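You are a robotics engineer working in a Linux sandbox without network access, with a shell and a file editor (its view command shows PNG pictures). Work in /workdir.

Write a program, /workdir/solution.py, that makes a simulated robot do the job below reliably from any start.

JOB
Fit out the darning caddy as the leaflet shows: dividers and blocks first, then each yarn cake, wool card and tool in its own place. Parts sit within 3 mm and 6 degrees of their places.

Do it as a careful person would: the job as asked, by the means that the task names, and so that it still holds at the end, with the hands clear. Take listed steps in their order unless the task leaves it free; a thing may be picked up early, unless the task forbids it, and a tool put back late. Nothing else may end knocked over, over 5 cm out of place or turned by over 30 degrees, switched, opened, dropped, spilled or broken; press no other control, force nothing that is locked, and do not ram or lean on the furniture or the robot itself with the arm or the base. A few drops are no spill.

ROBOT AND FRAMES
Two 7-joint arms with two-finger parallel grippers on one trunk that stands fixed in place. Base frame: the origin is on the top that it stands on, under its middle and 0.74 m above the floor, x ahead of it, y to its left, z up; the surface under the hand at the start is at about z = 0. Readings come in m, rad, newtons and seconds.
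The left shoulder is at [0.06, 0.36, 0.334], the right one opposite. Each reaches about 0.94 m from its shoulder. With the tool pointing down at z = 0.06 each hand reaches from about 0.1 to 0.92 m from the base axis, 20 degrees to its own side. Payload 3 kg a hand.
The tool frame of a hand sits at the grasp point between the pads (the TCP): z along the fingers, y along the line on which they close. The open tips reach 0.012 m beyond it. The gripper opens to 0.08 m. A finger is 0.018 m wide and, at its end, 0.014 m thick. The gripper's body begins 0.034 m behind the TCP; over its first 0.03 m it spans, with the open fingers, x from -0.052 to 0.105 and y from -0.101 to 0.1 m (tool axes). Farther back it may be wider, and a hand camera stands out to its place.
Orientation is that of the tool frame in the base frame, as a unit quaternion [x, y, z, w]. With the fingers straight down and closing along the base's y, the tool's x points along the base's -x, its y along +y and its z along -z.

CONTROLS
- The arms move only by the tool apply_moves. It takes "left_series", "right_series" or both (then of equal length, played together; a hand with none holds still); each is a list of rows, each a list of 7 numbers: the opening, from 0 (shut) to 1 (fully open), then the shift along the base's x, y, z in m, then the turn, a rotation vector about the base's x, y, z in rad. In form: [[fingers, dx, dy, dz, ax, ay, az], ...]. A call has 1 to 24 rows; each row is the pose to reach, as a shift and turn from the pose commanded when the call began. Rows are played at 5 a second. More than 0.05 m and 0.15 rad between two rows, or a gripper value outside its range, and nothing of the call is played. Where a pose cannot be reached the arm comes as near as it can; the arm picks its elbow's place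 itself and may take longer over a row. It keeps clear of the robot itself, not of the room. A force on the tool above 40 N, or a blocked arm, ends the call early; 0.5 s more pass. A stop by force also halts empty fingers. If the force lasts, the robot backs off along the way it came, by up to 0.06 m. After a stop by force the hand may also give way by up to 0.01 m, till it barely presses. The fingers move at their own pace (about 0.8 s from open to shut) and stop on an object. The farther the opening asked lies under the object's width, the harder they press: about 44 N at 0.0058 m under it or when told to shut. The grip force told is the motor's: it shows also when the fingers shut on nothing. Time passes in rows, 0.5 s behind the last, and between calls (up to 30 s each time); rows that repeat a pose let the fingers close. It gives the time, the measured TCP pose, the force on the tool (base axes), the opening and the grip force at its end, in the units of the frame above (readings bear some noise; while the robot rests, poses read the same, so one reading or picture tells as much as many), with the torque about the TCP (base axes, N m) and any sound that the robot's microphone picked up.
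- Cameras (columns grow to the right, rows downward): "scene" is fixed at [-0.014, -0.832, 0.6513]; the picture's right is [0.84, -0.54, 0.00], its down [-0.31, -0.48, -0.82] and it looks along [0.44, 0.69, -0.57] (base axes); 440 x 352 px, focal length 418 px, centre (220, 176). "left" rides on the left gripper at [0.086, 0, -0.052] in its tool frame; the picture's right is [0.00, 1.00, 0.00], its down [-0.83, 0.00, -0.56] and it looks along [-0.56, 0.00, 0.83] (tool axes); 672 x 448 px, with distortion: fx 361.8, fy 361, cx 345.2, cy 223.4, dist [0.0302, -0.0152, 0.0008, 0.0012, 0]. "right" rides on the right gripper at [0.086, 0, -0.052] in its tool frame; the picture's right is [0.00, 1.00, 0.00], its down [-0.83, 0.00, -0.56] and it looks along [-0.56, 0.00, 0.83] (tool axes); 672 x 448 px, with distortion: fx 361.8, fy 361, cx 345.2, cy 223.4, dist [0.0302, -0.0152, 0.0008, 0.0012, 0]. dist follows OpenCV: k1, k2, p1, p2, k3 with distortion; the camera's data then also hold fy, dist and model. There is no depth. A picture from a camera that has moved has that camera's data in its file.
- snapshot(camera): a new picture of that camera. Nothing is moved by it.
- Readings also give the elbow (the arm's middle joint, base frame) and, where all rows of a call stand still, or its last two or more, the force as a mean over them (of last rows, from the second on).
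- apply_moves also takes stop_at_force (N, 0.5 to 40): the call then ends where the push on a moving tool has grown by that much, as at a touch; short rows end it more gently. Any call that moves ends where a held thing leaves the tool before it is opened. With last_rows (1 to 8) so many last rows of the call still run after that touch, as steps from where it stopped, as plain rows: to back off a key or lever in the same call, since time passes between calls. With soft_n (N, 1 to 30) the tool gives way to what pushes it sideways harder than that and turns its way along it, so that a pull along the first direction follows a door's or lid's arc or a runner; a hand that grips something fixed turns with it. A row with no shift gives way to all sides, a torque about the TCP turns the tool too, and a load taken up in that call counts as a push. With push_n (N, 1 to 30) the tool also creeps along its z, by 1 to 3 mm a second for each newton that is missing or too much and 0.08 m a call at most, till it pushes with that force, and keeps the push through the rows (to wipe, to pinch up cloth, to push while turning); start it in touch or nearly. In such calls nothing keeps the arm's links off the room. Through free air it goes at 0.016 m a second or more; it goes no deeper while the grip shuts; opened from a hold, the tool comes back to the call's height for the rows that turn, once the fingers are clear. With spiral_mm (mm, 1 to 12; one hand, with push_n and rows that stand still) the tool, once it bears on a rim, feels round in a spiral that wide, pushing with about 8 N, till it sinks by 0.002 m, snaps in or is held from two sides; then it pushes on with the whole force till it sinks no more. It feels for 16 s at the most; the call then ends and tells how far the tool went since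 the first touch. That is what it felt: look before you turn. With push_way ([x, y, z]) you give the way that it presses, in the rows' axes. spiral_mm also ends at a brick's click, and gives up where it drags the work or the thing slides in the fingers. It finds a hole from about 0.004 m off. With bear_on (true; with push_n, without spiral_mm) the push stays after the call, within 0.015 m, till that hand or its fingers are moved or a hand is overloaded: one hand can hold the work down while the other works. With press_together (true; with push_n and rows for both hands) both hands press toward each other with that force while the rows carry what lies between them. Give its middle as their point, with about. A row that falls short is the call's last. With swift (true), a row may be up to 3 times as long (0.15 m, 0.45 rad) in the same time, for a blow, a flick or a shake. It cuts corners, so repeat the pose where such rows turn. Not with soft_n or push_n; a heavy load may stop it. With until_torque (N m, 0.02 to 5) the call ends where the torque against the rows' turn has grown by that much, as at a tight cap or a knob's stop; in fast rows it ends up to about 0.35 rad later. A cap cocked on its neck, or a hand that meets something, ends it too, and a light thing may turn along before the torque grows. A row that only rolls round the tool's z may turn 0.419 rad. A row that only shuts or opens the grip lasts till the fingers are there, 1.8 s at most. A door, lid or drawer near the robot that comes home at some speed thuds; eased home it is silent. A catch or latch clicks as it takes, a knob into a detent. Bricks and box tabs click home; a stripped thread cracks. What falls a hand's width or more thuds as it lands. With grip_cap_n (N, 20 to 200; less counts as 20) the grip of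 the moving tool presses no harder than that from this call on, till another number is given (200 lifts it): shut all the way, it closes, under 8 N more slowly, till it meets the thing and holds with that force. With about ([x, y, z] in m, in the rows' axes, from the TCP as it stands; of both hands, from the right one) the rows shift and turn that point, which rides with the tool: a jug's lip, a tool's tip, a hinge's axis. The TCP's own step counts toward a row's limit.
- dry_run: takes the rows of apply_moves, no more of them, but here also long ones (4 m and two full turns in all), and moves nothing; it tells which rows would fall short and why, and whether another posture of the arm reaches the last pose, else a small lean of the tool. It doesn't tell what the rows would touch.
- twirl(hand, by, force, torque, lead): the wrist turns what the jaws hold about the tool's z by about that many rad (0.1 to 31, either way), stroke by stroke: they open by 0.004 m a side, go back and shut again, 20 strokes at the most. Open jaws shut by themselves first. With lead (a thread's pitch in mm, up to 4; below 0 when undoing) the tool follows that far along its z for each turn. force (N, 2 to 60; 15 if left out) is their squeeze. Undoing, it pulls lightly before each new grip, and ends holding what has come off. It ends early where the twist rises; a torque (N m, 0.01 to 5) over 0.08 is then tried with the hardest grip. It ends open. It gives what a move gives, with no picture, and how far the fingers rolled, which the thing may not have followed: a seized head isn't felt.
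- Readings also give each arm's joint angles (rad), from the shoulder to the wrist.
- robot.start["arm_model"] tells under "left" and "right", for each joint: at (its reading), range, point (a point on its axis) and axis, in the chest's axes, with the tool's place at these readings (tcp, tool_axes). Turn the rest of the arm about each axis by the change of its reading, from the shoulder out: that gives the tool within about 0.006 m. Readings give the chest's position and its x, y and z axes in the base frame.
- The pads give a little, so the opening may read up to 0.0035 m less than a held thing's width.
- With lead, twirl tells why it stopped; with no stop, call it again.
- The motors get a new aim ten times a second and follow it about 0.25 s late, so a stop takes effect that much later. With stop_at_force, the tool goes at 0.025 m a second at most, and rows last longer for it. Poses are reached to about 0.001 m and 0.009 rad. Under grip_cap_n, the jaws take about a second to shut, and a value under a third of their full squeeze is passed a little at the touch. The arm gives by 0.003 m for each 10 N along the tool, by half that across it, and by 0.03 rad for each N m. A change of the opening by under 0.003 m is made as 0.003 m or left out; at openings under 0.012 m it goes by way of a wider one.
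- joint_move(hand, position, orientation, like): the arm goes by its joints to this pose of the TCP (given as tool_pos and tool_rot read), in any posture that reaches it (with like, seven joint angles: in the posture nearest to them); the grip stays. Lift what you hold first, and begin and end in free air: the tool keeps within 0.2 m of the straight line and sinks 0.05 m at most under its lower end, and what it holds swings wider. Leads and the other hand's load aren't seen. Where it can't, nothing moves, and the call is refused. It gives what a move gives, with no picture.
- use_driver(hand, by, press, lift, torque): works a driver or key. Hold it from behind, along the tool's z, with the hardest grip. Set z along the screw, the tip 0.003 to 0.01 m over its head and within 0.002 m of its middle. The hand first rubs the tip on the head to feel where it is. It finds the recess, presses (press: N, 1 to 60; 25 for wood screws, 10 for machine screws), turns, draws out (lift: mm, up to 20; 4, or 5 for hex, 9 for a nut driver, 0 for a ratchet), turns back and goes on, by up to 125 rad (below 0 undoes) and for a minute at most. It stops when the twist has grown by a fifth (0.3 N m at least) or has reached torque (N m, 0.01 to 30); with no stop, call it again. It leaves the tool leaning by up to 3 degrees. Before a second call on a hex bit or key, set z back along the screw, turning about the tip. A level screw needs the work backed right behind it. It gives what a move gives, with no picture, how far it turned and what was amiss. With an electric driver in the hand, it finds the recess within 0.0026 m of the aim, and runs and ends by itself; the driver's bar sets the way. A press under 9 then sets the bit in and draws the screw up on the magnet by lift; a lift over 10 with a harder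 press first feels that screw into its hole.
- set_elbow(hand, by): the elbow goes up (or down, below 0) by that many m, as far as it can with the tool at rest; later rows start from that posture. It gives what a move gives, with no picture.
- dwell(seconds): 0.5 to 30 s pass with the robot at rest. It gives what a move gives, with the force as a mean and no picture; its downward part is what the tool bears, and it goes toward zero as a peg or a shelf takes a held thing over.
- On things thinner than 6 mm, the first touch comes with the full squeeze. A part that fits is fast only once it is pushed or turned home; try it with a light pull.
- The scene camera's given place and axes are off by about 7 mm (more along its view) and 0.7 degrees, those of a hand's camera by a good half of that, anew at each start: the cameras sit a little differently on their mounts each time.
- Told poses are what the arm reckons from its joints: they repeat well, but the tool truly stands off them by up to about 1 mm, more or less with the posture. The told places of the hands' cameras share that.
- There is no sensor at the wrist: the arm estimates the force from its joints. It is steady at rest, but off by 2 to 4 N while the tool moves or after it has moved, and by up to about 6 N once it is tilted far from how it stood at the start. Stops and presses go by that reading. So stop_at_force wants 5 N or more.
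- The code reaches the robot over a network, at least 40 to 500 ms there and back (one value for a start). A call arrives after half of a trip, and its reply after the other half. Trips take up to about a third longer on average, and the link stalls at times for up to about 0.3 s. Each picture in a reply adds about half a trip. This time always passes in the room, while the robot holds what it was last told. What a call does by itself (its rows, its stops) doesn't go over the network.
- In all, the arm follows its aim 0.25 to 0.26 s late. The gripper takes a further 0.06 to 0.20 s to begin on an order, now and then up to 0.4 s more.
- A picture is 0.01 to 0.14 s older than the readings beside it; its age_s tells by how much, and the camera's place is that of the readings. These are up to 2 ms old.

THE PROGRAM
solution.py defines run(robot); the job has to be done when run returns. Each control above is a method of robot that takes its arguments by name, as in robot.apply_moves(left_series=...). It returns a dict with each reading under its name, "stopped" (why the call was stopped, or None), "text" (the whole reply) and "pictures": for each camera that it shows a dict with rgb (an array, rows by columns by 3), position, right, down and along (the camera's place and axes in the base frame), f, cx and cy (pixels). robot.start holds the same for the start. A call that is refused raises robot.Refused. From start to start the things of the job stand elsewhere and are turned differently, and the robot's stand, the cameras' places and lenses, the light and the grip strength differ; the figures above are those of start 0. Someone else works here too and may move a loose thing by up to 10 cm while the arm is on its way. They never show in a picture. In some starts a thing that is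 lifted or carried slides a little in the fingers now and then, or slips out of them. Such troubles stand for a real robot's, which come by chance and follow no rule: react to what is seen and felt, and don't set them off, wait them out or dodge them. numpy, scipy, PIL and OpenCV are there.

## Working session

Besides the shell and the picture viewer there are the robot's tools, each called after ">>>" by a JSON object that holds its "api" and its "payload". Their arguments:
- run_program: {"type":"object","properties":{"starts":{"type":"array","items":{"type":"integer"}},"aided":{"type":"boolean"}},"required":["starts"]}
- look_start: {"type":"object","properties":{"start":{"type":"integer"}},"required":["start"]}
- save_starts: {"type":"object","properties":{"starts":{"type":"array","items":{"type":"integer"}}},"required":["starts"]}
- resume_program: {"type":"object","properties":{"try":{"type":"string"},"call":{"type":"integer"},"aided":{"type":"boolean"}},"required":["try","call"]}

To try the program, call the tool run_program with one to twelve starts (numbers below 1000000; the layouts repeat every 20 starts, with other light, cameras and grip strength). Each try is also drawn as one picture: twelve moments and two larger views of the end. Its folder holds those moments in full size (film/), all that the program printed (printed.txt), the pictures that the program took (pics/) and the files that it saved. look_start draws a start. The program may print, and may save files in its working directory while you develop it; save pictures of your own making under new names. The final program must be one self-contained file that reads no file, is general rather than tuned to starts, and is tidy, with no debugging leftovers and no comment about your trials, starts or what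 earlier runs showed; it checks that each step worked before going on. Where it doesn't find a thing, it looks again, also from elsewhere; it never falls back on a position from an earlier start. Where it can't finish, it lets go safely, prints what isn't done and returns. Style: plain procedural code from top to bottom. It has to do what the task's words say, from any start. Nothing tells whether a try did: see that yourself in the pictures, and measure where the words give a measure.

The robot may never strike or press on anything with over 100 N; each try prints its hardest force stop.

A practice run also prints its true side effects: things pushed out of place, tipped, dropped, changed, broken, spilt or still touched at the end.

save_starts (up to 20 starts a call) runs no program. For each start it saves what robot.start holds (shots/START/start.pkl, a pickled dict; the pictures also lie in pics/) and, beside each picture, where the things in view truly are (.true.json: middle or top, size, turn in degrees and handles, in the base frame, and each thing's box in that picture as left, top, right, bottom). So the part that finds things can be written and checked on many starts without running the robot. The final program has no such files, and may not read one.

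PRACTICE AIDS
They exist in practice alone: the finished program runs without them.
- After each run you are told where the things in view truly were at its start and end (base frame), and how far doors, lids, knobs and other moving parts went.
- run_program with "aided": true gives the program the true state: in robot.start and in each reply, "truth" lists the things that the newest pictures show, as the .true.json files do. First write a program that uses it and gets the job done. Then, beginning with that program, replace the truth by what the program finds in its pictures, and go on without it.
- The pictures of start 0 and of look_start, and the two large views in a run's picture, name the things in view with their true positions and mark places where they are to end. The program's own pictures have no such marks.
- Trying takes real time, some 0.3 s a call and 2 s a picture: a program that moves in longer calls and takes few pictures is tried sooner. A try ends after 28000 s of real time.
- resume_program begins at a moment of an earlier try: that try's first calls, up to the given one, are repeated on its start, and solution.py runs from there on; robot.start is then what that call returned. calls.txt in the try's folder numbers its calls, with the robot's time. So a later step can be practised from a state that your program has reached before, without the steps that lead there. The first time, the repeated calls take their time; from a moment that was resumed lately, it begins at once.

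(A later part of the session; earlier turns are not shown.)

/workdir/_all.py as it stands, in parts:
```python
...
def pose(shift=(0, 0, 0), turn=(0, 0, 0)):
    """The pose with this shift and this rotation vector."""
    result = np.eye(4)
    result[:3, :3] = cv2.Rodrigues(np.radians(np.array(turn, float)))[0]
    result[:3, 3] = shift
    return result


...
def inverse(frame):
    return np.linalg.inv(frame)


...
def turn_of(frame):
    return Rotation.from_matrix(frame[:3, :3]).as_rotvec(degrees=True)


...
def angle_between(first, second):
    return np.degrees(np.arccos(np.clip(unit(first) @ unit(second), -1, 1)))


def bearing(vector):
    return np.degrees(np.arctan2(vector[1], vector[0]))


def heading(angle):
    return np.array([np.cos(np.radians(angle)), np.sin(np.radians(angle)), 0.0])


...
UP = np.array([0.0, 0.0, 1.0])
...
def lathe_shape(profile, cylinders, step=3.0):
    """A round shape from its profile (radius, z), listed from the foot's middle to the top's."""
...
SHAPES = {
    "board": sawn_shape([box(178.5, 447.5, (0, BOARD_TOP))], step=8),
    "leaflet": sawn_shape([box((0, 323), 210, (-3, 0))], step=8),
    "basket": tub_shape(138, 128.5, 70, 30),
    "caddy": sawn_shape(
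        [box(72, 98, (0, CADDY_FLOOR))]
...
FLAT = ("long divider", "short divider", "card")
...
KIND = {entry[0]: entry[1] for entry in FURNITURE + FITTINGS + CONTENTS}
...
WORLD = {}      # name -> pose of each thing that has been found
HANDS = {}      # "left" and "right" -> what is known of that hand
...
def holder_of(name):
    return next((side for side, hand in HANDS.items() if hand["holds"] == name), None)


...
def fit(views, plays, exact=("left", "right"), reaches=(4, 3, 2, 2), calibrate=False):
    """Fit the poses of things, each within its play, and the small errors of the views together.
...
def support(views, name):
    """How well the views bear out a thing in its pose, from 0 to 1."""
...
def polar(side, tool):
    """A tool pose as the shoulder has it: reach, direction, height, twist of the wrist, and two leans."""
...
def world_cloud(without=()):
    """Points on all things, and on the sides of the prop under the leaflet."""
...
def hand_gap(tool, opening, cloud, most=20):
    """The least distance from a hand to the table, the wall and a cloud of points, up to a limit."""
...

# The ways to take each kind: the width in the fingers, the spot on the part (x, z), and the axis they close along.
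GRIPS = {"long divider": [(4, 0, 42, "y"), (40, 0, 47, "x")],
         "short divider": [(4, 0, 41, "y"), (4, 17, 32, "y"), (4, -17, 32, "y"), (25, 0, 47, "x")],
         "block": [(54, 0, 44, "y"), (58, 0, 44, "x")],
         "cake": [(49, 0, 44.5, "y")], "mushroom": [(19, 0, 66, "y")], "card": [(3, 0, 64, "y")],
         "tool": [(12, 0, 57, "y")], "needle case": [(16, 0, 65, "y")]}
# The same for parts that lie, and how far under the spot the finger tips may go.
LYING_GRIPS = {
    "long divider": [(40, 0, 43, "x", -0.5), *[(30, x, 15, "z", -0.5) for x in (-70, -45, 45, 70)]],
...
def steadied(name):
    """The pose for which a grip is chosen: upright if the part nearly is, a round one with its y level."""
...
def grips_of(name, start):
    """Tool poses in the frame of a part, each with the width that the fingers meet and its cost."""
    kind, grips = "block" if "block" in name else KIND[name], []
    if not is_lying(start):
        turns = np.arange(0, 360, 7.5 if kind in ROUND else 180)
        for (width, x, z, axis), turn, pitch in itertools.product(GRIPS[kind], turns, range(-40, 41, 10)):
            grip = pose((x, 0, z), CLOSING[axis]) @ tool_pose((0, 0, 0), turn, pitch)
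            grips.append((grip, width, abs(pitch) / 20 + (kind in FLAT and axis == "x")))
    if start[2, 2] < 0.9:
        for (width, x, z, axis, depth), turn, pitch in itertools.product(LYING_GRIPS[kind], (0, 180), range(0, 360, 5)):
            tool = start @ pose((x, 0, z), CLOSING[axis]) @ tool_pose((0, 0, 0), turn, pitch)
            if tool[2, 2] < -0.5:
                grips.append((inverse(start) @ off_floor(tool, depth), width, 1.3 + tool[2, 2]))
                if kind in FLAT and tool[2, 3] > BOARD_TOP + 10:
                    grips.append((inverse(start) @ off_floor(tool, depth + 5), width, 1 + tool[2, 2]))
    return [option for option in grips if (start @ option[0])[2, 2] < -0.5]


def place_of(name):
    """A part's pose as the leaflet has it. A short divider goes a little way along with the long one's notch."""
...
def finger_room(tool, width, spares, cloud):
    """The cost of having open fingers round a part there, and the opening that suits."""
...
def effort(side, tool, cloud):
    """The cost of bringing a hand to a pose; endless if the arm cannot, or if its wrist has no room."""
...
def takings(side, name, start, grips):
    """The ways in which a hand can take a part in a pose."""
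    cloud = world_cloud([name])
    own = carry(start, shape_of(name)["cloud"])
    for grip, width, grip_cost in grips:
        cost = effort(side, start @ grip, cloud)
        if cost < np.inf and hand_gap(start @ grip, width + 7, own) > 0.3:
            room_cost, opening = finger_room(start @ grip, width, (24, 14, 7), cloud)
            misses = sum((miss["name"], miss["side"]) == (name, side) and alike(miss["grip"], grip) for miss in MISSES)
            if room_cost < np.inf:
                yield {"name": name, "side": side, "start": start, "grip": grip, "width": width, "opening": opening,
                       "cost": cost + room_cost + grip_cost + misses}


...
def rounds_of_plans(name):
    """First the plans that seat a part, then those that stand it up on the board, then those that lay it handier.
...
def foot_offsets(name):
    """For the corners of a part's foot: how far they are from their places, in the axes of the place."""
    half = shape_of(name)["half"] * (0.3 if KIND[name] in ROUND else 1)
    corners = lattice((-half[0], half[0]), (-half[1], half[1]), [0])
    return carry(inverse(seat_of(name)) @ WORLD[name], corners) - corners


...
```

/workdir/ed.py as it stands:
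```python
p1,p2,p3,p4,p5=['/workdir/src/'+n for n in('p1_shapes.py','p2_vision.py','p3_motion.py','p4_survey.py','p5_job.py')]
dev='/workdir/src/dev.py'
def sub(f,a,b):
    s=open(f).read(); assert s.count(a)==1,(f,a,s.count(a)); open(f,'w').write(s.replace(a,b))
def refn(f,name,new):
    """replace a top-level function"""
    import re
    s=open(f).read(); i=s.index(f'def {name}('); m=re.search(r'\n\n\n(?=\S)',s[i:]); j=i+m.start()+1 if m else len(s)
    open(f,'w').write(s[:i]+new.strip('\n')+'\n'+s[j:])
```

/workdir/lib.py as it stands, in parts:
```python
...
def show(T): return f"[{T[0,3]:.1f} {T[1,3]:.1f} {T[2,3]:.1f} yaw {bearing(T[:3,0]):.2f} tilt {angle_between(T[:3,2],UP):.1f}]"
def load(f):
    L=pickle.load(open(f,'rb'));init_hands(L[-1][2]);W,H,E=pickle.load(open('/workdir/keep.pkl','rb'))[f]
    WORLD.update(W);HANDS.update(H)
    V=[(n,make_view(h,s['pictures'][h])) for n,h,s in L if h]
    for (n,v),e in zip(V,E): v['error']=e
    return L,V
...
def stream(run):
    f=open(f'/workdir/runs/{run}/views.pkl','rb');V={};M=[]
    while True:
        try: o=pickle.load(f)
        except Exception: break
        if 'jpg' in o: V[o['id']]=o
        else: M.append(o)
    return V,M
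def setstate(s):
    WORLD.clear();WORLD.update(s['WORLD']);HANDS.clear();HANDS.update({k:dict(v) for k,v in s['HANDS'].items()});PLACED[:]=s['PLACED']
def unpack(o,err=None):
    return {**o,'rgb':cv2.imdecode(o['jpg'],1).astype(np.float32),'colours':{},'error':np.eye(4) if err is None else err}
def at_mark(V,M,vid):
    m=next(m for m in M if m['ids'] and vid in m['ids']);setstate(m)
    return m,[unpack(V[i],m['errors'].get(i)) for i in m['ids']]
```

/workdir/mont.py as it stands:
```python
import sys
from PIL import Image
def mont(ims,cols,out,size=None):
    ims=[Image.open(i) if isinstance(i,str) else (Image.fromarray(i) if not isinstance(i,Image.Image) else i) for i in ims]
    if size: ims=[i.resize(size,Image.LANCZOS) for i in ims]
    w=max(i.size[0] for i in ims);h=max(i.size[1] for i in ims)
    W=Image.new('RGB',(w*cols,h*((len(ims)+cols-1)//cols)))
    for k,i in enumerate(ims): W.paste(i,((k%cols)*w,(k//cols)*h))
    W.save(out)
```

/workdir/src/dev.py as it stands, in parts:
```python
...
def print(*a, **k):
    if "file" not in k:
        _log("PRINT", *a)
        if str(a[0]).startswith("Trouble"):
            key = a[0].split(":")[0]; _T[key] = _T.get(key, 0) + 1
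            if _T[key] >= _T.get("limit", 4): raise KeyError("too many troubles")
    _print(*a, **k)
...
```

View /workdir/v/a.png

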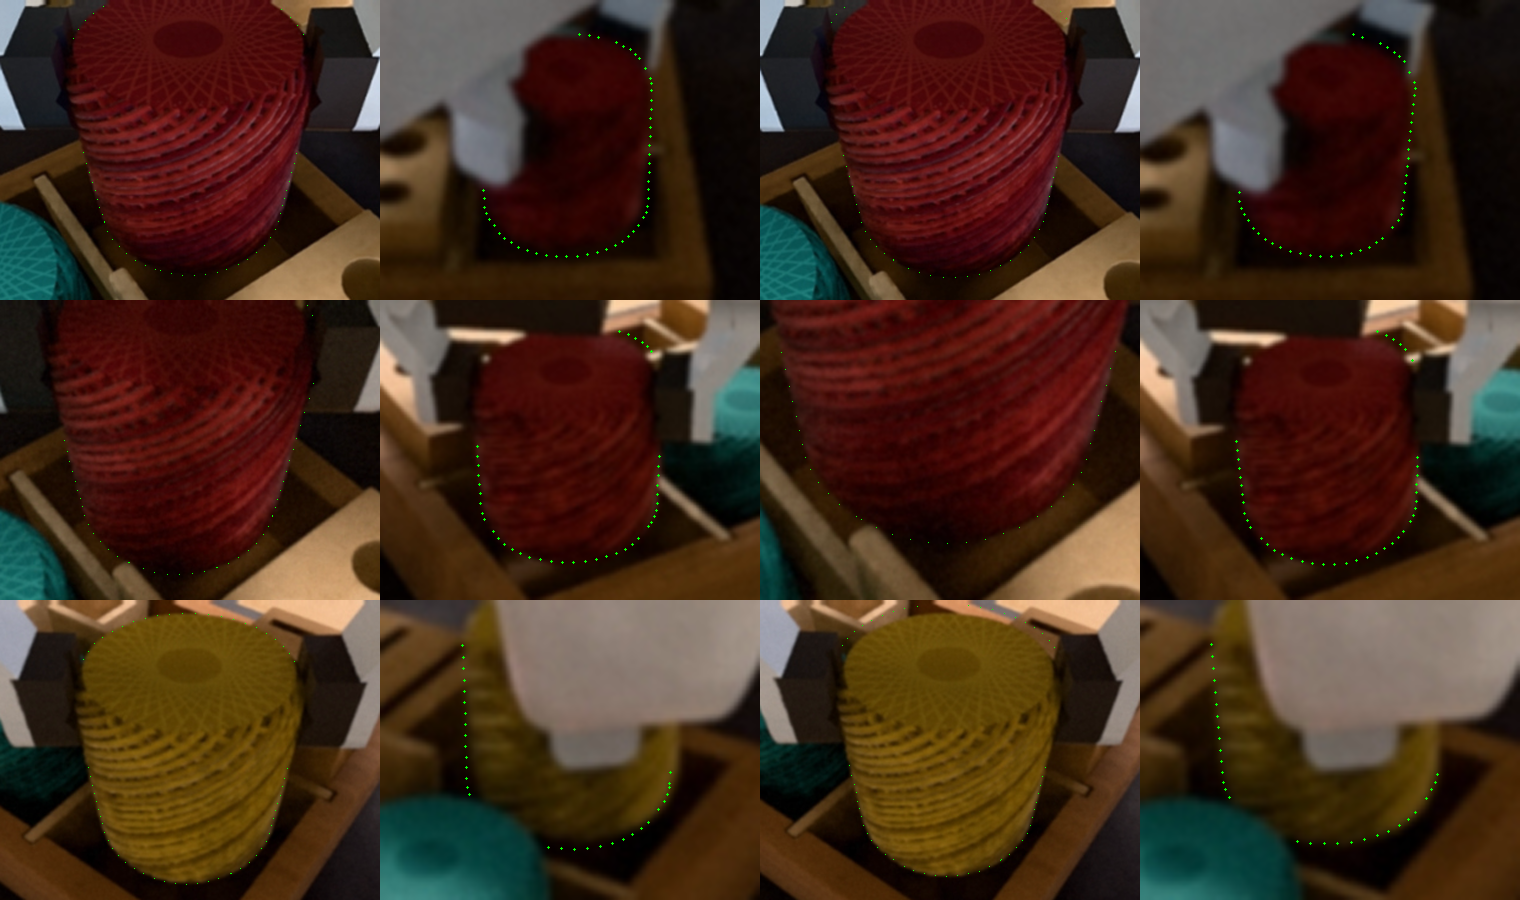

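```bash
cd /workdir && sed -n 140,309p src/p1_shapes.py
```

```text
                                  & ~solid(found - 0.1 * inward + (reach - 0.5) * across)
                                  for reach in range(1, 25)], axis=0).sum(axis=0)
                      for inward, across in ((a, b), (b, a))]
            edges.append(edge_rows(found, along, -a, -b, *widths, False))
    skin = box_skin(boxes, step)
    skin = skin[~solid(skin[:, :3] + 0.1 * skin[:, 3:]) & solid(skin[:, :3] - 0.1 * skin[:, 3:])]
    for x, y, z, radius in holes:
        outward = np.array([heading(angle) for angle in spaced(0, 360, 115 / radius)])
        edges.append(edge_rows((x, y, z) + radius * outward, np.cross(UP, outward), UP, -outward,
                               6, 20, False))
        skin = skin[length(skin[:, :3] - (x, y, z)) > radius]
    solids = [(corners.mean(axis=0), np.ptp(corners, axis=0) / 2, False) for corners in boxes]
    return finished_shape(np.vstack(edges), skin, solids)


def tub_shape(x, y, height, corner):
    """An open tub with round corners, of which only the straight parts of the rim make clear edges."""
    shape = sawn_shape([box(x, y, (0, height))], step=8)
    edges = shape["edges"]
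    straight_parts = np.any(np.abs(edges[:, :2]) < (x - corner, y - corner), axis=1)
    return {**shape, "edges": edges[straight_parts & (edges[:, 2] > height - 1)]}


def lathe_shape(profile, cylinders, step=3.0):
    """A round shape from its profile (radius, z), listed from the foot's middle to the top's."""
    profile = np.array(profile, float)
    runs = np.diff(profile, axis=0)
    slopes = unit(runs)

    def swept(angles, radial, axial):
        return np.array([radial * heading(angle) + axial * UP for angle in angles])

    edges, skin = [], []
    facets = np.arange(0, 360, 7.5)
    for start, run, (dr, dz) in zip(profile, runs, slopes):
        for share in spaced(0, 1, step / length(run)):
            radius, z = start + share * run
            ring = spaced(0, 360, np.degrees(step / max(radius, 2)))
            skin.append(np.hstack([swept(ring, radius, z), swept(ring, dz, -dr)]))
            if abs(dz) > 0.01:
                edges.append(edge_rows(swept(facets, radius, z), swept(facets, dr, dz),
                                       swept(facets - 3.75, dz, -dr), swept(facets + 3.75, dz, -dr),
                                       20, 20, True))
    for (radius, z), (dr1, dz1), (dr2, dz2) in zip(profile[1:], slopes, slopes[1:]):
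        if dr1 * dz2 - dz1 * dr2 > 0.15:
            ring = spaced(0, 360, np.degrees(min(step, radius / 4) / radius))
            edges.append(edge_rows(swept(ring, radius, z), swept(ring + 90, 1, 0),
                                   swept(ring, dz1, -dr1), swept(ring, dz2, -dr2), 20, 20, True))
    solids = [(UP * (low + high) / 2, np.array([radius, radius, (high - low) / 2]), True)
              for radius, low, high in cylinders]
    return finished_shape(np.vstack(edges), np.vstack(skin), solids)


def finished_shape(edges, skin, solids):
    cloud = np.vstack([skin[:, :3], edges[edges[:, 14] == 0, :3]])
    ends = np.array([middle + sign * half for middle, half, _ in solids for sign in (-1, 1)])
    middle = (ends.min(axis=0) + ends.max(axis=0)) / 2
    return {"edges": edges, "skin": skin, "solids": solids, "cloud": cloud, "middle": middle,
            "half": np.ptp(ends, axis=0) / 2}


# ---------------------------------------------------------------- the kit
# Each shape has its origin in the middle of its foot. The caddy's x points from its label to
# its back; dividers and cards have their faces across y.

BOARD_TOP = 9.0
CADDY_FLOOR, CADDY_RIM, BLOCK_TOP = 8.0, 38.0, 44.0
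HOLE_DEPTH, SLOT_DEPTH = 26.0, 20.0
HOLES = {"gold": (14, 13), "red": (14, -13), "purple": (-14, 13), "white": (-14, -13)}
SLOTS = {"green": 19, "pink": 0, "blue": -19}

SHAPES = {
    "board": sawn_shape([box(178.5, 447.5, (0, BOARD_TOP))], step=8),
    "leaflet": sawn_shape([box((0, 323), 210, (-3, 0))], step=8),
    "basket": tub_shape(138, 128.5, 70, 30),
    "caddy": sawn_shape(
        [box(72, 98, (0, CADDY_FLOOR))]
        + [box(x, 98, (CADDY_FLOOR, CADDY_RIM)) for x in ((-72, -62), (62, 72))]
        + [box(62, y, (CADDY_FLOOR, CADDY_RIM)) for y in ((-98, -88), (88, 98))],
        [box(2.6, y, (CADDY_FLOOR, CADDY_RIM)) for y in ((-92, -88), (88, 92))]
        + [box(x, (y - 2.6, y + 2.6), (CADDY_FLOOR, CADDY_RIM))
           for x in ((-66, -62), (62, 66)) for y in (-30, 30)]),
    "rack": sawn_shape([box(52, 55, (0, 16))], [box((x - 2.6, x + 2.6), 55, (4, 16)) for x in (-38, 0, 38)]),
    "card stand": sawn_shape([box(26, 95, (0, 26))]),
    "tool stand": sawn_shape([box(26, 90, (0, 26))]),
    "long divider": sawn_shape([box(91.5, 2, (0, 30)), box(20, 2, (30, 52))],
                               [box((x - 2.6, x + 2.6), 2, (15, 30)) for x in (-30, 30)], step=2.5),
    "short divider": sawn_shape([box(65.5, 2, (0, 30)), box(12.5, 2, (30, 50))],
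                                [box(2.6, 2, (0, 15))], step=2.5),
    "slotted block": sawn_shape([box(29, 27, (0, BLOCK_TOP))],
                                [box((x - 2.25, x + 2.25), 22.8, (BLOCK_TOP - SLOT_DEPTH, BLOCK_TOP))
                                 for x in SLOTS.values()], step=2.5),
    "drilled block": sawn_shape([box(29, 27, (0, BLOCK_TOP))],
                                holes=[(x, y, BLOCK_TOP, 8.55 if colour == "gold" else 6.5)
                                       for colour, (x, y) in HOLES.items()], step=2.5),
    "cake": lathe_shape([(0, 0), (22.5, 0), (24.5, 4), (24.5, 44), (22.5, 48), (0, 48)],
                        [(24.5, 0, 48)]),
    "mushroom": lathe_shape([(0, 0), (10, 0.3), (18, 2.3), (23, 5), (25, 8), (24.5, 10.5), (21.5, 13), (12, 17),
                             (8.2, 23), (7.5, 35), (7.9, 48), (9.6, 68), (9.4, 75), (7, 81.5), (3.5, 84), (0, 84)],
                            [(20, 0, 4), (25, 4, 13), (8.5, 13, 84)]),
    "card": sawn_shape([box(22, 1.5, (0, 62)), box(20, 3.3, (24, 48))], step=2),
    "tool": lathe_shape([(0, 0), (4.2, 0), (6, 3.5), (6, 56), (5, 62), (3, 66), (0, 66)],
                        [(6, 0, 64), (1.5, 64, 90)], step=2),
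    "needle case": lathe_shape([(0, 0), (6.1, 0), (7.9, 3.5), (7.9, 48), (8.2, 50), (8.2, 70),
                                (6.5, 73), (0, 73)], [(8, 0, 73)], step=2),
}
SHAPES["tool"]["cloud"] = np.vstack([SHAPES["tool"]["cloud"], lattice([-1.5, 1.5], [-1.5, 1.5], range(66, 91, 3))])

# The leaflet's steps: name, kind, colour, what takes the part, and its pose in that.
FITTINGS = [
    ("long divider", "long divider", "wood", "caddy", pose((0, 0, CADDY_FLOOR), (0, 0, 90))),
    ("left short divider", "short divider", "wood", "caddy", pose((0, 30, CADDY_FLOOR))),
    ("right short divider", "short divider", "wood", "caddy", pose((0, -30, CADDY_FLOOR))),
    ("slotted block", "slotted block", "wood", "caddy", pose((-32, 60, CADDY_FLOOR))),
    ("drilled block", "drilled block", "wood", "caddy", pose((-32, -60, CADDY_FLOOR))),
]
CONTENTS = [
    *[(f"{colour} cake", "cake", colour, "caddy", pose((32, y, CADDY_FLOOR)))
      for colour, y in (("teal", 0), ("red", -60), ("yellow", 60))],
    ("mushroom", "mushroom", "orange", "caddy", pose((-32, 0, CADDY_FLOOR))),
    *[(f"{colour} card", "card", colour, "slotted block", pose((x, 0, BLOCK_TOP - SLOT_DEPTH), (0, 0, 90)))
      for colour, x in SLOTS.items()],
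    *[(name, kind, colour, "drilled block", pose((*HOLES[colour], BLOCK_TOP - HOLE_DEPTH)))
      for name, kind, colour in (("latch hook", "tool", "white"), ("crochet hook", "tool", "purple"),
                                 ("loom pick", "tool", "red"), ("needle case", "needle case", "gold"))],
]
FURNITURE = [("board", "board", "dark"), ("leaflet", "leaflet", "white"), ("basket", "basket", "canvas"),
             ("caddy", "caddy", "wood"), ("rack", "rack", "wood"), ("card stand", "card stand", "wood"),
             ("tool stand", "tool stand", "wood")]
STANDS = ("rack", "card stand", "tool stand")
ROUND = ("cake", "mushroom", "tool", "needle case")
FLAT = ("long divider", "short divider", "card")
SLIM = ("card", "tool", "needle case")
IN_STANDS = ("long divider", "short divider", *SLIM)
KIND = {entry[0]: entry[1] for entry in FURNITURE + FITTINGS + CONTENTS}
COLOUR = {entry[0]: entry[2] for entry in FURNITURE + FITTINGS + CONTENTS}
SEAT = {step[0]: step[3:] for step in FITTINGS + CONTENTS}

WORLD = {}      # name -> pose of each thing that has been found
HANDS = {}      # "left" and "right" -> what is known of that hand
PLACED = []     # the parts that have been seen in their places
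MISSES = []     # the plans that did not work out


def shape_of(name):
    return SHAPES[KIND[name]]


def middle_of(name):
    return carry(WORLD[name], shape_of(name)["middle"])


def homes_of(name):
    """The stands in which a part may wait."""
    return [home for home in STANDS
            if KIND[name] in IN_STANDS and home in WORLD and (home == "rack") == ("divider" in name)]


def holder_of(name):
    return next((side for side, hand in HANDS.items() if hand["holds"] == name), None)


def hand_boxes(opening):
    """Fingers, body, camera and wrist in the tool frame."""
    boxes = [box(19, 101, (-60, -34)), box(32, 101, (-105, -60)), box((-53, -19), 16, (-88, -42)),
             box((62, 106), 18, (-76, -34)), box((19, 80), 8, (-102, -60)), box(58, 58, (-270, -105))]
    for side in (-1, 1):
        for x, y, z in ((9, (0, 14), (-6, 12)), (10, (7, 19), (-14, -6)), (11, (11, 25), (-34, -14))):
            boxes.append(box(x, sorted(side * (opening / 2 + np.array(y))), z))
    return boxes
```

```bash
cd /workdir && cat > t8.py <<'EOF'
from lib import *
V,M=stream('031_start132'); name='red cake'
m,vs=at_mark(V,M,116)
for tag in (0,1):
    if tag: s=pickle.load(open('runs/031_start132/state_468.pkl','rb')); setstate(s)
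    start=steadied(name); print(show(WORLD[name]),show(start),show(WORLD['caddy']))
    cloud=world_cloud([name]); res=[]
    for grip,w,c in grips_of(name,start):
        t=start@grip
        res.append((round(hand_gap(t,56,cloud,8),1),round(angle_between(t[:3,2],-UP)),round(bearing(t[:3,1])),[round(effort(s,t,cloud),1) for s in HANDS]))
    print(sorted(res,reverse=True)[:8])
    print(len([t for s in HANDS for t in takings(s,name,start,grips_of(name,start))]))
EOF
python3 t8.py
```

```text
[385.4 -38.9 16.0 yaw -0.11 tilt 0.4] [385.6 -39.1 16.0 yaw -0.11 tilt 0.0] [355.5 19.9 8.7 yaw -0.04 tilt 0.3]
[(np.float64(0.5), 0, 52, [np.float64(0.3), np.float64(0.9)]), (np.float64(0.5), 0, -128, [np.float64(0.9), np.float64(0.1)]), (np.float64(-0.0), 10, 52, [np.float64(0.3), np.float64(0.9)]), (np.float64(-0.0), 10, -128, [np.float64(0.9), np.float64(0.1)]), (np.float64(-0.4), 10, 52, [np.float64(0.3), np.float64(0.9)]), (np.float64(-0.4), 10, -128, [np.float64(0.9), np.float64(0.1)]), (np.float64(-0.8), 20, 60, [np.float64(0.3), np.float64(0.6)]), (np.float64(-0.8), 20, 52, [np.float64(0.3), np.float64(0.9)])]
0
[383.9 -38.9 16.1 yaw -177.61 tilt 1.0] [383.1 -38.8 16.1 yaw -177.61 tilt 0.0] [355.4 19.6 9.1 yaw 0.02 tilt 0.3]
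[(np.float64(-0.2), 0, 55, [np.float64(0.3), np.float64(0.8)]), (np.float64(-0.2), 0, -125, [np.float64(0.8), np.float64(0.1)]), (np.float64(-0.3), 10, 55, [np.float64(0.3), np.float64(0.8)]), (np.float64(-0.3), 10, -125, [np.float64(0.8), np.float64(0.1)]), (np.float64(-1.0), 20, 55, [np.float64(0.3), np.float64(0.8)]), (np.float64(-1.0), 20, -125, [np.float64(0.8), np.float64(0.1)]), (np.float64(-1.5), 10, 55, [np.float64(0.3), np.float64(0.8)]), (np.float64(-1.5), 10, -125, [np.float64(0.8), np.float64(0.1)])]
0
```

```bash
cd /workdir && cat > t8.py <<'EOF'
from lib import *
cases=[]
for run in sorted(glob.glob('runs/02[78]_*'))[:12]:
    V,M=stream(run[5:]); seen=set()
    for m in M:
        name=m['tag'][8:]
        if m['tag'].startswith('measure') and 'cake' in name and name not in seen:
            setstate(m)
            if holder_of(name) and foot_offsets(name)[:,2].mean()<32: seen.add(name); cases.append((m,name,[V[i] for i in m['ids']]))
    del V
pickle.dump(cases,open('cakes.pkl','wb')); print(len(cases))
out=[]
for m,name,os in cases[:24:3]:
    setstate(m); v=unpack(os[0]); out.append(np.clip(v['rgb']*1.4,0,255).astype(np.uint8)[::-1,::-1][30:400,150:510])
mont(out,4,'v/a.png',(360,370))
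EOF
python3 t8.py
```

```text
30
```

View /workdir/v/a.png

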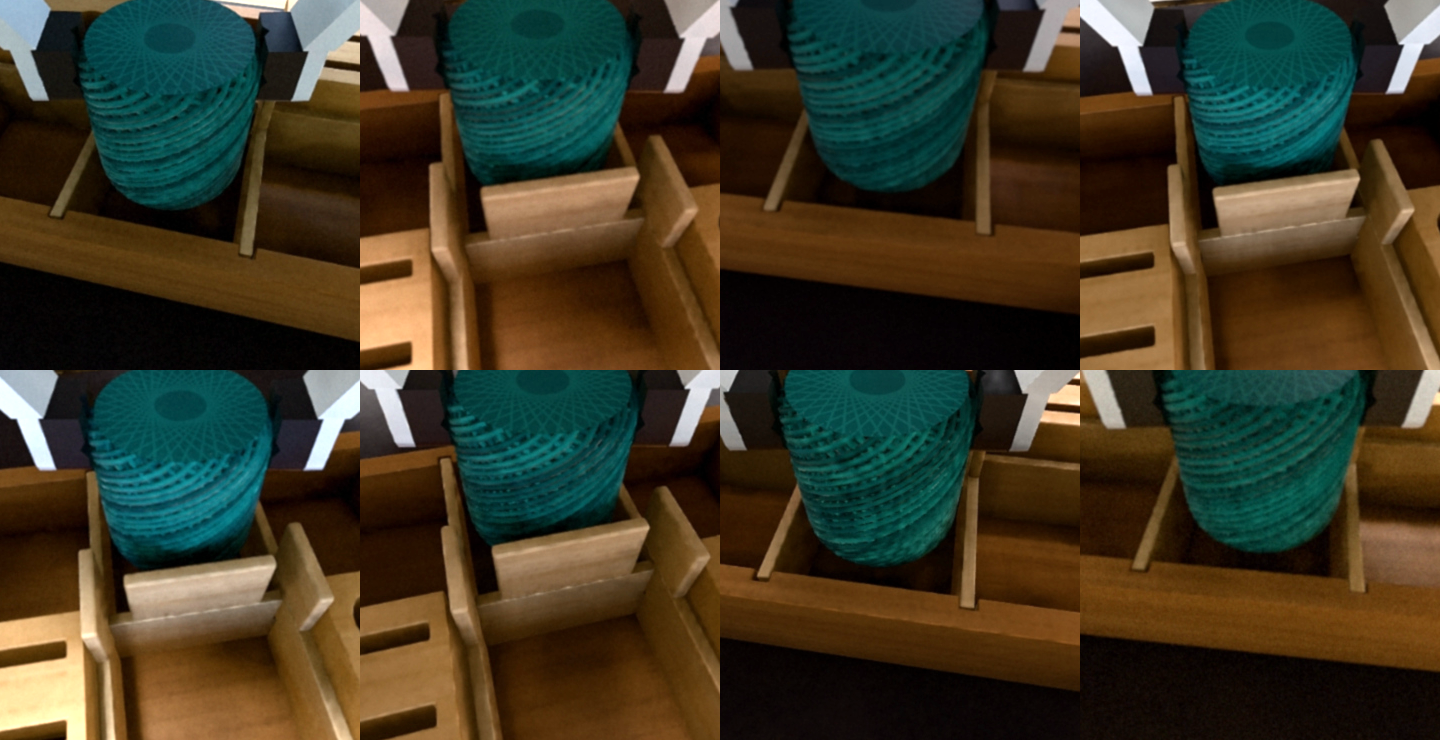

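```bash
cd /workdir && cat > t8.py <<'EOF'
from lib import *
cases=pickle.load(open('cakes.pkl','rb'))
cs=[(m,name,[unpack(o,m['errors'].get(o['id'])) for o in os]) for m,name,os in cases]
def ev(prof,free=False):
    SHAPES['cake']=lathe_shape(prof,[(24.5,0,48)]); r=[]
    for m,name,vs in cs:
        setstate(m); hand=HANDS[holder_of(name)]
        g=hand['grasp']@hand['plan']['grip']
        WORLD[name]=hand['tool']@pose(g[:3,3]*(0,1,0))@inverse(hand['plan']['grip'])
        for _ in range(2): fit(vs,{name:(2.5,0.8,2.5,0.1,3 if free else 0.1,0.1)},reaches=(8,4,3,2))
        g=inverse(hand['tool'])@WORLD[name]@hand['plan']['grip']
        r.append([support(vs[:1],name),support(vs[1:],name),turn_of(g)[1],g[0,3],g[2,3]])
    r=np.array(r); return r.mean(0),r.std(0)[2:]
P=lambda r0,c0,r,r1,c1,b=0:[(0,0),(r0,0),(r-b,c0),(r,24),(r-b,48-c1),(r1,48),(0,48)]
for p in [(22.5,4,24.5,22.5,4),(21.5,4,24.5,22.5,4),(22.5,4,24.5,21.5,4),(21.5,4,24.5,21.5,4),(21.5,6,24.5,21.5,6),(22.5,8,24.5,22.5,8),(21.5,3,24.8,21.5,3,0.7),(22,4,24.2,22,4),(20.5,4,24.5,20.5,4),(23.2,4,24.5,23.2,4),(22.5,4,25,22.5,4)]:
    print(p,*ev(P(*p)),'free',*ev(P(*p),True),flush=True)
EOF
python3 t8.py
```

```text
(22.5, 4, 24.5, 22.5, 4) [ 0.59  0.55 -0.   -0.52  0.12] [0.   0.88 1.16] free [ 0.62  0.54 -1.23 -0.01  0.24] [0.74 0.66 1.24]
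(21.5, 4, 24.5, 22.5, 4) [ 0.61  0.6  -0.   -0.5   0.31] [0.   0.85 1.02] free [ 0.63  0.59 -1.12 -0.06  0.43] [0.52 0.77 1.07]
(22.5, 4, 24.5, 21.5, 4) [ 0.65  0.59 -0.   -0.46 -0.35] [0.   0.81 1.11] free [ 0.65  0.59 -0.72 -0.12 -0.32] [0.61 0.68 1.09]
(21.5, 4, 24.5, 21.5, 4) [ 0.66  0.62 -0.   -0.41 -0.21] [0.   0.74 0.95] free [ 0.66  0.62 -0.51 -0.19 -0.2 ] [0.46 0.7  0.95]
(21.5, 6, 24.5, 21.5, 6) [ 0.69  0.61 -0.   -0.12 -0.21] [0.   0.68 0.91] free [ 0.69  0.61 -0.2  -0.03 -0.19] [0.39 0.65 0.91]
(22.5, 8, 24.5, 22.5, 8) [ 0.57  0.55 -0.   -0.17  0.17] [0.   0.69 1.14] free [ 0.57  0.55 -0.55  0.08  0.21] [0.61 0.63 1.01]
(21.5, 3, 24.8, 21.5, 3, 0.7) [ 0.65  0.61 -0.   -0.44 -0.25] [0.   0.73 1.01] free [ 0.65  0.61 -0.25 -0.33 -0.23] [0.4  0.66 1.  ]
(22, 4, 24.2, 22, 4) [ 0.61  0.6  -0.   -0.39  0.02] [0.   0.78 1.03] free [ 0.63  0.6  -0.67 -0.06  0.06] [0.65 0.7  1.04]
(20.5, 4, 24.5, 20.5, 4) [ 0.67  0.63 -0.   -0.35 -0.74] [0.   0.69 0.95] free [ 0.67  0.63 -0.31 -0.22 -0.74] [0.56 0.67 0.96]
(23.2, 4, 24.5, 23.2, 4) [ 0.51  0.51 -0.   -0.21 -0.1 ] [0.  0.7 1.4] free [ 0.53  0.5  -0.82  0.09  0.02] [0.67 0.63 1.47]
(22.5, 4, 25, 22.5, 4) [ 0.6   0.45 -0.   -1.22  0.56] [0.   1.31 1.27] free [ 0.62  0.44 -1.34 -0.72  0.71] [0.7  1.01 1.28]
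```

```bash
cd /workdir && python3 - <<'EOF'
s=open('t8.py').read()
i=s.index('P=lambda')
s=s[:i]+'''P=lambda *h:[(0,0),*h,*[(r,48-z) for r,z in h[::-1]],(0,48)]
for p in [((21,0),(24.5,6)),((20.5,0),(24.5,6)),((20.5,0),(23.3,3),(24.5,8)),((20,0),(23,2.5),(24.5,7)),((21,0),(23.5,3.5),(24.5,10)),((20.5,0),(23.5,4),(24.5,10)),((20,0),(23.3,3.5),(24.4,8)),((20.5,0),(23.3,3),(24.3,8)),((20.5,0),(23.5,3.5),(24.7,12)),((19.5,0),(22.7,2.5),(24,6),(24.6,16))]:
    print(p,*ev(P(*p)),'free',*ev(P(*p),True),flush=True)
'''
open('t8.py','w').write(s)
EOF
python3 t8.py
```

```text
((21, 0), (24.5, 6)) [ 0.66  0.62  0.   -0.07 -0.48] [0.   0.71 0.94] free [ 0.66  0.62  0.13 -0.12 -0.5 ] [0.42 0.66 0.94]
((20.5, 0), (24.5, 6)) [ 0.61  0.61 -0.   -0.14 -0.61] [0.   0.69 0.98] free [ 0.61  0.61 -0.05 -0.12 -0.62] [0.41 0.65 0.97]
((20.5, 0), (23.3, 3), (24.5, 8)) [ 0.67  0.63  0.    0.03 -0.73] [0.   0.68 0.93] free [ 0.67  0.63  0.47 -0.17 -0.78] [0.53 0.6  0.94]
((20, 0), (23, 2.5), (24.5, 7)) [ 0.66  0.62  0.    0.02 -0.91] [0.   0.69 0.97] free [ 0.66  0.62  0.39 -0.14 -0.95] [0.57 0.63 0.96]
((21, 0), (23.5, 3.5), (24.5, 10)) [ 0.68  0.62  0.    0.07 -0.55] [0.   0.68 0.92] free [ 0.68  0.62  0.54 -0.18 -0.57] [0.45 0.61 0.92]
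((20.5, 0), (23.5, 4), (24.5, 10)) [ 0.64  0.61  0.    0.2  -0.73] [0.   0.75 0.98] free [ 0.65  0.61  0.69 -0.11 -0.78] [0.6  0.62 1.  ]
((20, 0), (23.3, 3.5), (24.4, 8)) [ 0.62  0.6   0.    0.23 -0.92] [0.   0.72 0.98] free [ 0.64  0.6   0.7  -0.09 -0.99] [0.67 0.63 1.02]
((20.5, 0), (23.3, 3), (24.3, 8)) [ 0.67  0.61  0.    0.22 -0.88] [0.   0.73 0.98] free [ 0.67  0.62  0.65 -0.08 -0.9 ] [0.57 0.6  0.97]
((20.5, 0), (23.5, 3.5), (24.7, 12)) [ 0.63  0.62  0.   -0.   -0.72] [0.   0.77 0.97] free [ 0.65  0.62  0.74 -0.32 -0.77] [0.67 0.63 0.97]
((19.5, 0), (22.7, 2.5), (24, 6), (24.6, 16)) [ 0.6   0.56  0.    0.18 -1.07] [0.   0.83 0.95] free [ 0.61  0.57  0.67 -0.14 -1.1 ] [0.73 0.59 0.94]
```

```bash
cd /workdir && python3 - <<'EOF'
from ed import *
sub(p1,'[(0, 0), (22.5, 0), (24.5, 4), (24.5, 44), (22.5, 48), (0, 48)]','[(0, 0), (21.5, 0), (24.5, 6), (24.5, 42), (21.5, 48), (0, 48)]')
EOF
cat > t8.py <<'EOF'
from lib import *
V,M=stream('028_start102')
for name in ('teal cake','red cake','yellow cake','mushroom'):
    m=[m for m in M if m['tag']=='measure '+name][-1]
    for grips in ([(49,0,44.5,'y')],[(49,0,47,'y')],[(49,0,49,'y')]) if 'cake' in name else [None]:
        if grips: GRIPS['cake']=grips
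        row=[]
        for a in range(0,360,45):
            setstate(m); WORLD[name]=pose(2.8*heading(a)-0.7*UP)@place_of(name)
            start=steadied(name)
            row.append(len([t for s in HANDS for t in takings(s,name,start,grips_of(name,start))]))
        print(name,grips,row,flush=True)
EOF
python3 t8.py
```

```text
teal cake [(49, 0, 44.5, 'y')] [132, 112, 86, 104, 107, 106, 92, 118]
teal cake [(49, 0, 47, 'y')] [132, 142, 146, 158, 153, 158, 142, 142]
teal cake [(49, 0, 49, 'y')] [144, 148, 155, 163, 154, 159, 147, 148]
red cake [(49, 0, 44.5, 'y')] [8, 8, 4, 0, 0, 4, 8, 12]
red cake [(49, 0, 47, 'y')] [48, 30, 14, 0, 0, 14, 30, 48]
red cake [(49, 0, 49, 'y')] [56, 32, 16, 10, 8, 22, 34, 56]
yellow cake [(49, 0, 44.5, 'y')] [4, 8, 8, 4, 0, 0, 4, 4]
yellow cake [(49, 0, 47, 'y')] [30, 30, 30, 14, 0, 0, 14, 18]
yellow cake [(49, 0, 49, 'y')] [42, 34, 34, 20, 0, 0, 16, 24]
mushroom None [554, 604, 688, 686, 674, 671, 682, 607]
```

```bash
cd /workdir && python3 - <<'EOF'
from ed import *
sub(p5,'finger_room(start @ grip, width, (24, 14, 7), cloud)','finger_room(start @ grip, width, (24, 14, 7, 3)[:3 + (KIND[name] == "cake")], cloud)')
EOF
python3 t8.py
```

```text
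teal cake [(49, 0, 44.5, 'y')] [132, 112, 86, 104, 107, 106, 92, 118]
teal cake [(49, 0, 47, 'y')] [132, 142, 146, 158, 153, 158, 142, 142]
teal cake [(49, 0, 49, 'y')] [144, 148, 155, 163, 154, 159, 147, 148]
red cake [(49, 0, 44.5, 'y')] [12, 8, 4, 4, 4, 4, 8, 12]
red cake [(49, 0, 47, 'y')] [66, 38, 14, 12, 12, 22, 46, 60]
red cake [(49, 0, 49, 'y')] [76, 46, 24, 14, 16, 26, 52, 70]
yellow cake [(49, 0, 44.5, 'y')] [12, 12, 8, 4, 0, 0, 4, 8]
yellow cake [(49, 0, 47, 'y')] [52, 48, 34, 22, 0, 8, 14, 34]
yellow cake [(49, 0, 49, 'y')] [58, 58, 38, 26, 0, 10, 16, 36]
mushroom None [554, 604, 688, 686, 674, 671, 682, 607]
```

```bash
cd /workdir && python3 - <<'EOF'
from ed import *
sub(p5,'''# The ways to take each kind: the width in the fingers, the spot on the part (x, z), and the axis they close along.
GRIPS = {"long divider": [(4, 0, 42, "y"), (40, 0, 47, "x")],
         "short divider": [(4, 0, 41, "y"), (4, 17, 32, "y"), (4, -17, 32, "y"), (25, 0, 47, "x")],
         "block": [(54, 0, 44, "y"), (58, 0, 44, "x")],
         "cake": [(49, 0, 44.5, "y")], "mushroom": [(19, 0, 66, "y")], "card": [(3, 0, 64, "y")],
         "tool": [(12, 0, 57, "y")], "needle case": [(16, 0, 65, "y")]}
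# The same for parts that lie, and how far under the spot the finger tips may go.
''','''# The ways to take each kind: the width in the fingers, the spot on the part (x, z), the axis that they close
# along, and the cost.
GRIPS = {"long divider": [(4, 0, 42, "y", 0), (40, 0, 47, "x", 1)],
         "short divider": [(4, 0, 41, "y", 0), (4, 17, 32, "y", 0), (4, -17, 32, "y", 0), (25, 0, 47, "x", 1)],
         "block": [(54, 0, 44, "y", 0), (58, 0, 44, "x", 0)],
         "cake": [(49, 0, 44.5, "y", 0), (49, 0, 48.5, "y", 3)], "mushroom": [(19, 0, 66, "y", 0)],
         "card": [(3, 0, 64, "y", 0)], "tool": [(12, 0, 57, "y", 0)], "needle case": [(16, 0, 65, "y", 0)]}
# The same for parts that lie, but in place of the cost how far under the spot the finger tips may go.
''')
sub(p5,'''        for (width, x, z, axis), turn, pitch in itertools.product(GRIPS[kind], turns, range(-40, 41, 10)):''','''        for (width, x, z, axis, cost), turn, pitch in itertools.product(GRIPS[kind], turns, range(-40, 41, 10)):''')
sub(p5,'''abs(pitch) / 20 + (kind in FLAT and axis == "x")))''','''cost + abs(pitch) / 20))''')
EOF
cat > t8.py <<'EOF'
from lib import *
name='green card'
for f in ('runs/031_start131/state_500.pkl','runs/031_start136/state_464.pkl'):
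    setstate(pickle.load(open(f,'rb')))
    start=steadied(name); print(show(WORLD[name]),WORLD[name][:3,2])
    cloud=world_cloud([name]); res=[]
    for grip,w,c in grips_of(name,start):
        t=start@grip
        res.append((round(float(hand_gap(t,max(w+7,12.5),cloud,8)),1),w,round(angle_between(t[:3,2],-UP)),round(bearing(t[:3,0])),[round(float(effort(s,t,cloud)),1) for s in HANDS]))
    print(sorted(res,reverse=True)[:8])
    T=[t for s in HANDS for t in takings(s,name,start,grips_of(name,start))]
    print(len(T),set(t['width'] for t in T)); t=time.process_time()
    print([len(p) for p in rounds_of_plans(name)],time.process_time()-t)
EOF
python3 t8.py
```

```text
[404.1 -178.2 12.3 yaw 10.85 tilt 90.0] [ 0.19 -0.98  0.  ]
[(2.5, 62, 10, 11, [1.0, 0.7]), (2.5, 62, 5, 11, [1.0, 0.7]), (2.5, 62, 5, 11, [1.0, 0.7]), (2.5, 62, 0, 11, [1.0, 0.7]), (0.7, 62, 15, 11, [1.0, 0.7]), (-0.9, 62, 10, 11, [1.0, 0.8]), (-4.4, 62, 20, -169, [1.3, 0.1]), (-4.7, 62, 15, -169, [1.3, 0.1])]
8 {62}
[0, 102] 27.638849778
[461.6 -112.1 31.0 yaw -38.53 tilt 90.0] [-0.01  1.    0.  ]
[(7.6, 62, 20, 0, [0.5, 0.3]), (7.5, 62, 15, 0, [0.5, 0.3]), (6.4, 3, 0, 90, [0.2, inf]), (6.2, 3, 5, 90, [0.2, inf]), (6.2, 3, 5, 90, [0.2, inf]), (6.2, 3, 5, -90, [inf, 0.0]), (5.8, 3, 10, 90, [0.2, inf]), (5.8, 3, 10, -90, [inf, 0.0])]
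82 {3, 62}
[0, 0] 30.924809230000008
```

```bash
cd /workdir && awk '/^\[500 /{f=1} /^\[507 /{f=0} f' runs/031_start131/trace.txt | cut -c1-330; cat > t8.py <<'EOF'
from lib import *
name='green card'
setstate(pickle.load(open('runs/031_start131/state_500.pkl','rb')))
start=steadied(name)
for s in HANDS:
    for t in takings(s,name,start,grips_of(name,start)): print(s,polar(s,start@t['grip']),t['cost'],t['opening'])
EOF
python3 t8.py
```

```text
[500 996s]   find green card True [404.1 -178.2 12.3 yaw 10.9 tilt 90.0] 0.77 v 134 3
[500 996s] NOTE confirm green card True [410.0, -209.0, 12.0] tilt 90 truth d=[-2.0, 1.0, -0.0] tilt 90
[500 996s] NOTE again green card True [410.0, -209.0, 12.0] tilt 90 truth d=[-2.0, 1.0, -0.0] tilt 90
[503 1034s]   reply dry_run left hand would fall short: row 4, 5, 6, 7, 8, 9, 10, 11, 12 (row 4: the arm would meet the robot's body; short by 0.083 m and 1.518 rad; another posture of the arm reaches the last pose)
[504 1034s]   reply dry_run left hand would fall short: row 4, 5, 6, 7, 8, 9, 10, 11, 12 (row 4: joint 7 at its end (1 is at the shoulder); short by 0.082 m and 1.484 rad; another posture of the arm reaches the last pose)
[505 1034s]   reply dry_run right hand would fall short: row 4, 5, 6, 7, 8, 9, 10, 11, 12 (row 4: the arm would meet the robot's body; short by 0.011 m and 0.471 rad; another posture of the arm reaches the last pose)
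[506 1034s]   reply dry_run right hand would fall short: row 4, 5, 6, 7, 8, 9, 10, 11, 12 (row 4: the arm would meet the robot's body; short by 0.009 m and 0.384 rad; another posture of the arm reaches the last pose)
[506 1034s] PRINT Trouble with the green card: neither hand can take the green card as it lies.
[532 1082s]   find green card True [408.8 -212.2 13.2 yaw 19.6 tilt 4.0] 0.31 v 137 8
[532 1082s]   find green card True [415.4 -239.2 12.3 yaw -169.1 tilt 90.0] 0.69 v 137 8
[544 1130s]   find green card True [404.0 -178.2 12.3 yaw 10.8 tilt 90.0] 0.77 v 145 3
[544 1130s] NOTE confirm green card True [410.0, -209.0, 12.0] tilt 90 truth d=[-2.0, 1.0, -0.0] tilt 90
[544 1130s] NOTE again green card True [410.0, -209.0, 12.0] tilt 90 truth d=[-2.0, 1.0, -0.0] tilt 90
[547 1168s]   reply dry_run left hand would fall short: row 4, 5, 6, 7, 8, 9, 10, 11, 12 (row 4: the arm would meet the robot's body; short by 0.083 m and 1.518 rad; another posture of the arm reaches the last pose)
[548 1168s]   reply dry_run left hand would fall short: row 4, 5, 6, 7, 8, 9, 10, 11, 12 (row 4: joint 2, 7 at its end (1 is at the shoulder); short by 0.081 m and 1.484 rad; another posture of the arm reaches the last pose)
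[549 1168s]   reply dry_run right hand would fall short: row 4, 5, 6, 7, 8, 9, 10, 11, 12 (row 4: the arm would meet the robot's body; short by 0.011 m and 0.471 rad; another posture of the arm reaches the last pose)
[550 1168s]   reply dry_run right hand would fall short: row 4, 5, 6, 7, 8, 9, 10, 11, 12 (row 4: the arm would meet the robot's body; short by 0.009 m and 0.384 rad; another posture of the arm reaches the last pose)
[550 1168s] PRINT Trouble with the green card: neither hand can take the green card as it lies.
[576 1216s]   find green card True [407.6 -206.1 13.1 yaw 31.2 tilt 4.5] 0.30 v 148 8
[576 1216s]   find green card True [415.2 -239.1 12.3 yaw -169.1 tilt 90.0] 0.70 v 148 8
[588 1264s]   find green card True [404.0 -178.3 12.4 yaw 10.8 tilt 89.9] 0.77 v 156 3
[588 1264s] NOTE confirm green card True [410.0, -209.0, 12.0] tilt 90 truth d=[-2.0, 1.0, -0.0] tilt 90
[588 1264s] NOTE again green card True [410.0, -209.0, 12.0] tilt 90 truth d=[-2.0, 1.0, -0.0] tilt 90
[591 1303s]   reply dry_run left hand would fall short: row 4, 5, 6, 7, 8, 9, 10, 11, 12 (row 4: the arm would meet the robot's body; short by 0.083 m and 1.518 rad; another posture of the arm reaches the last pose)
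[592 1303s]   reply dry_run left hand would fall short: row 4, 5, 6, 7, 8, 9, 10, 11, 12 (row 4: joint 7 at its end (1 is at the shoulder); short by 0.082 m and 1.518 rad; another posture of the arm reaches the last pose)
[593 1303s]   reply dry_run right hand would fall short: row 4, 5, 6, 7, 8, 9, 10, 11, 12 (row 4: the arm would meet the robot's body; short by 0.011 m and 0.471 rad; another posture of the arm reaches the last pose)
[594 1303s]   reply dry_run right hand would fall short: row 4, 5, 6, 7, 8, 9, 10, 11, 12 (row 4: the arm would meet the robot's body; short by 0.009 m and 0.384 rad; another posture of the arm reaches the last pose)
[594 1303s] PRINT Trouble with the green card: neither hand can take the green card as it lies.
[620 1351s]   find green card True [408.9 -211.8 13.1 yaw 22.7 tilt 3.1] 0.28 v 159 8
[620 1351s]   find green card True [415.3 -239.2 12.3 yaw -169.1 tilt 90.0] 0.68 v 159 8
[632 1399s]   find green card True [404.0 -178.3 12.3 yaw 10.8 tilt 90.0] 0.78 v 167 3
[632 1399s] NOTE confirm green card True [410.0, -209.0, 12.0] tilt 90 truth d=[-2.0, 1.0, -0.0] tilt 90
[632 1399s] NOTE again green card True [410.0, -209.0, 12.0] tilt 90 truth d=[-2.0, 1.0, -0.0] tilt 90
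[635 1437s]   reply dry_run left hand would fall short: row 4, 5, 6, 7, 8, 9, 10, 11, 12 (row 4: the arm would meet the robot's body; short by 0.083 m and 1.518 rad; another posture of the arm reaches the last pose)
[636 1437s]   reply dry_run left hand would fall short: row 4, 5, 6, 7, 8, 9, 10, 11, 12 (row 4: joint 7 at its end (1 is at the shoulder); short by 0.082 m and 1.518 rad; another posture of the arm reaches the last pose)
[637 1437s]   reply dry_run right hand would fall short: row 4, 5, 6, 7, 8, 9, 10, 11, 12 (row 4: the arm would meet the robot's body; short by 0.009 m and 0.384 rad; another posture of the arm reaches the last pose)
[638 1437s]   reply dry_run right hand would fall short: row 4, 5, 6, 7, 8, 9, 10, 11, 12 (row 4: the arm would meet the robot's body; short by 0.011 m and 0.471 rad; another posture of the arm reaches the last pose)
[638 1437s] PRINT Trouble with the green card: neither hand can take the green card as it lies.
[638 1437s] Traceback (most recent call last):
  File "solution.py", line 1984, in fit_part
    move_part(robot, name)
    ~~~~~~~~~^^^^^^^^^^^^^
  File "solution.py", line 1929, in move_part
    MISSES.append(choose_plan(robot, name))
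                  ~~~~~~~~~~~^^^^^^^^^^^^^
  File "solution.py", line 2043, in g
    r = f(*a, **k)
  File "solution.py", line 1658, in choose_plan
    raise RuntimeError(f"neither hand can take the {name} as it lies")
RuntimeError: neither hand can take the green card as it lies

During handling of the above exception, another exception occurred:

Traceback (most recent call last):
  File "solution.py", line 2090, in run
    _run(_Robot(robot))
    ~~~~^^^^^^^^^^^^^^^
  File "solution.py", line 2012, in run
    fit_all(robot)
    ~~~~~~~^^^^^^^
  File "solution.py", line 1999, in fit_all
    fit_part(robot, name)
    ~~~~~~~~^^^^^^^^^^^^^
  File "solution.py", line 2043, in g
    r = f(*a, **k)
  File "solution.py", line 1986, in fit_part
    print(f"Trouble with the {name}: {error}.")
    ~~~~~^^^^^^^^^^^^^^^^^^^^^^^^^^^^^^^^^^^^^^
  File "solution.py", line 2085, in print
    if _T[key] >= _T.get("limit", 4): raise KeyError("too many troubles")
                                      ^^^^^^^^^^^^^^^^^^^^^^^^^^^^^^^^^^^
KeyError: 'too many troubles'

[638 1437s] END cpu 457 MB 281
left [667.75 -58.39  24.89 -65.76   0.01 -10.01] 2.0022517820370846 80.0
left [667.75 -58.39  24.24 -65.76   0.01  -5.01] 1.9908424866093148 80.0
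left [667.75 -58.39  23.51 -65.76   0.01  -0.01] 1.9870147157805205 80.0
left [667.75 -58.39  24.24 -65.76   0.01   4.99] 1.9907968418558788 80.0
right [381.28  23.38  24.89 122.47   0.01 -10.01] 1.724895406221683 80.0
right [381.28  23.38  24.24 122.47   0.01  -5.01] 1.7134982102779395 80.0
right [381.28  23.38  23.51 122.47   0.01  -0.01] 1.7096825101389208 80.0
right [381.28  23.38  24.24 122.47   0.01   4.99] 1.7134764492475623 80.0
```

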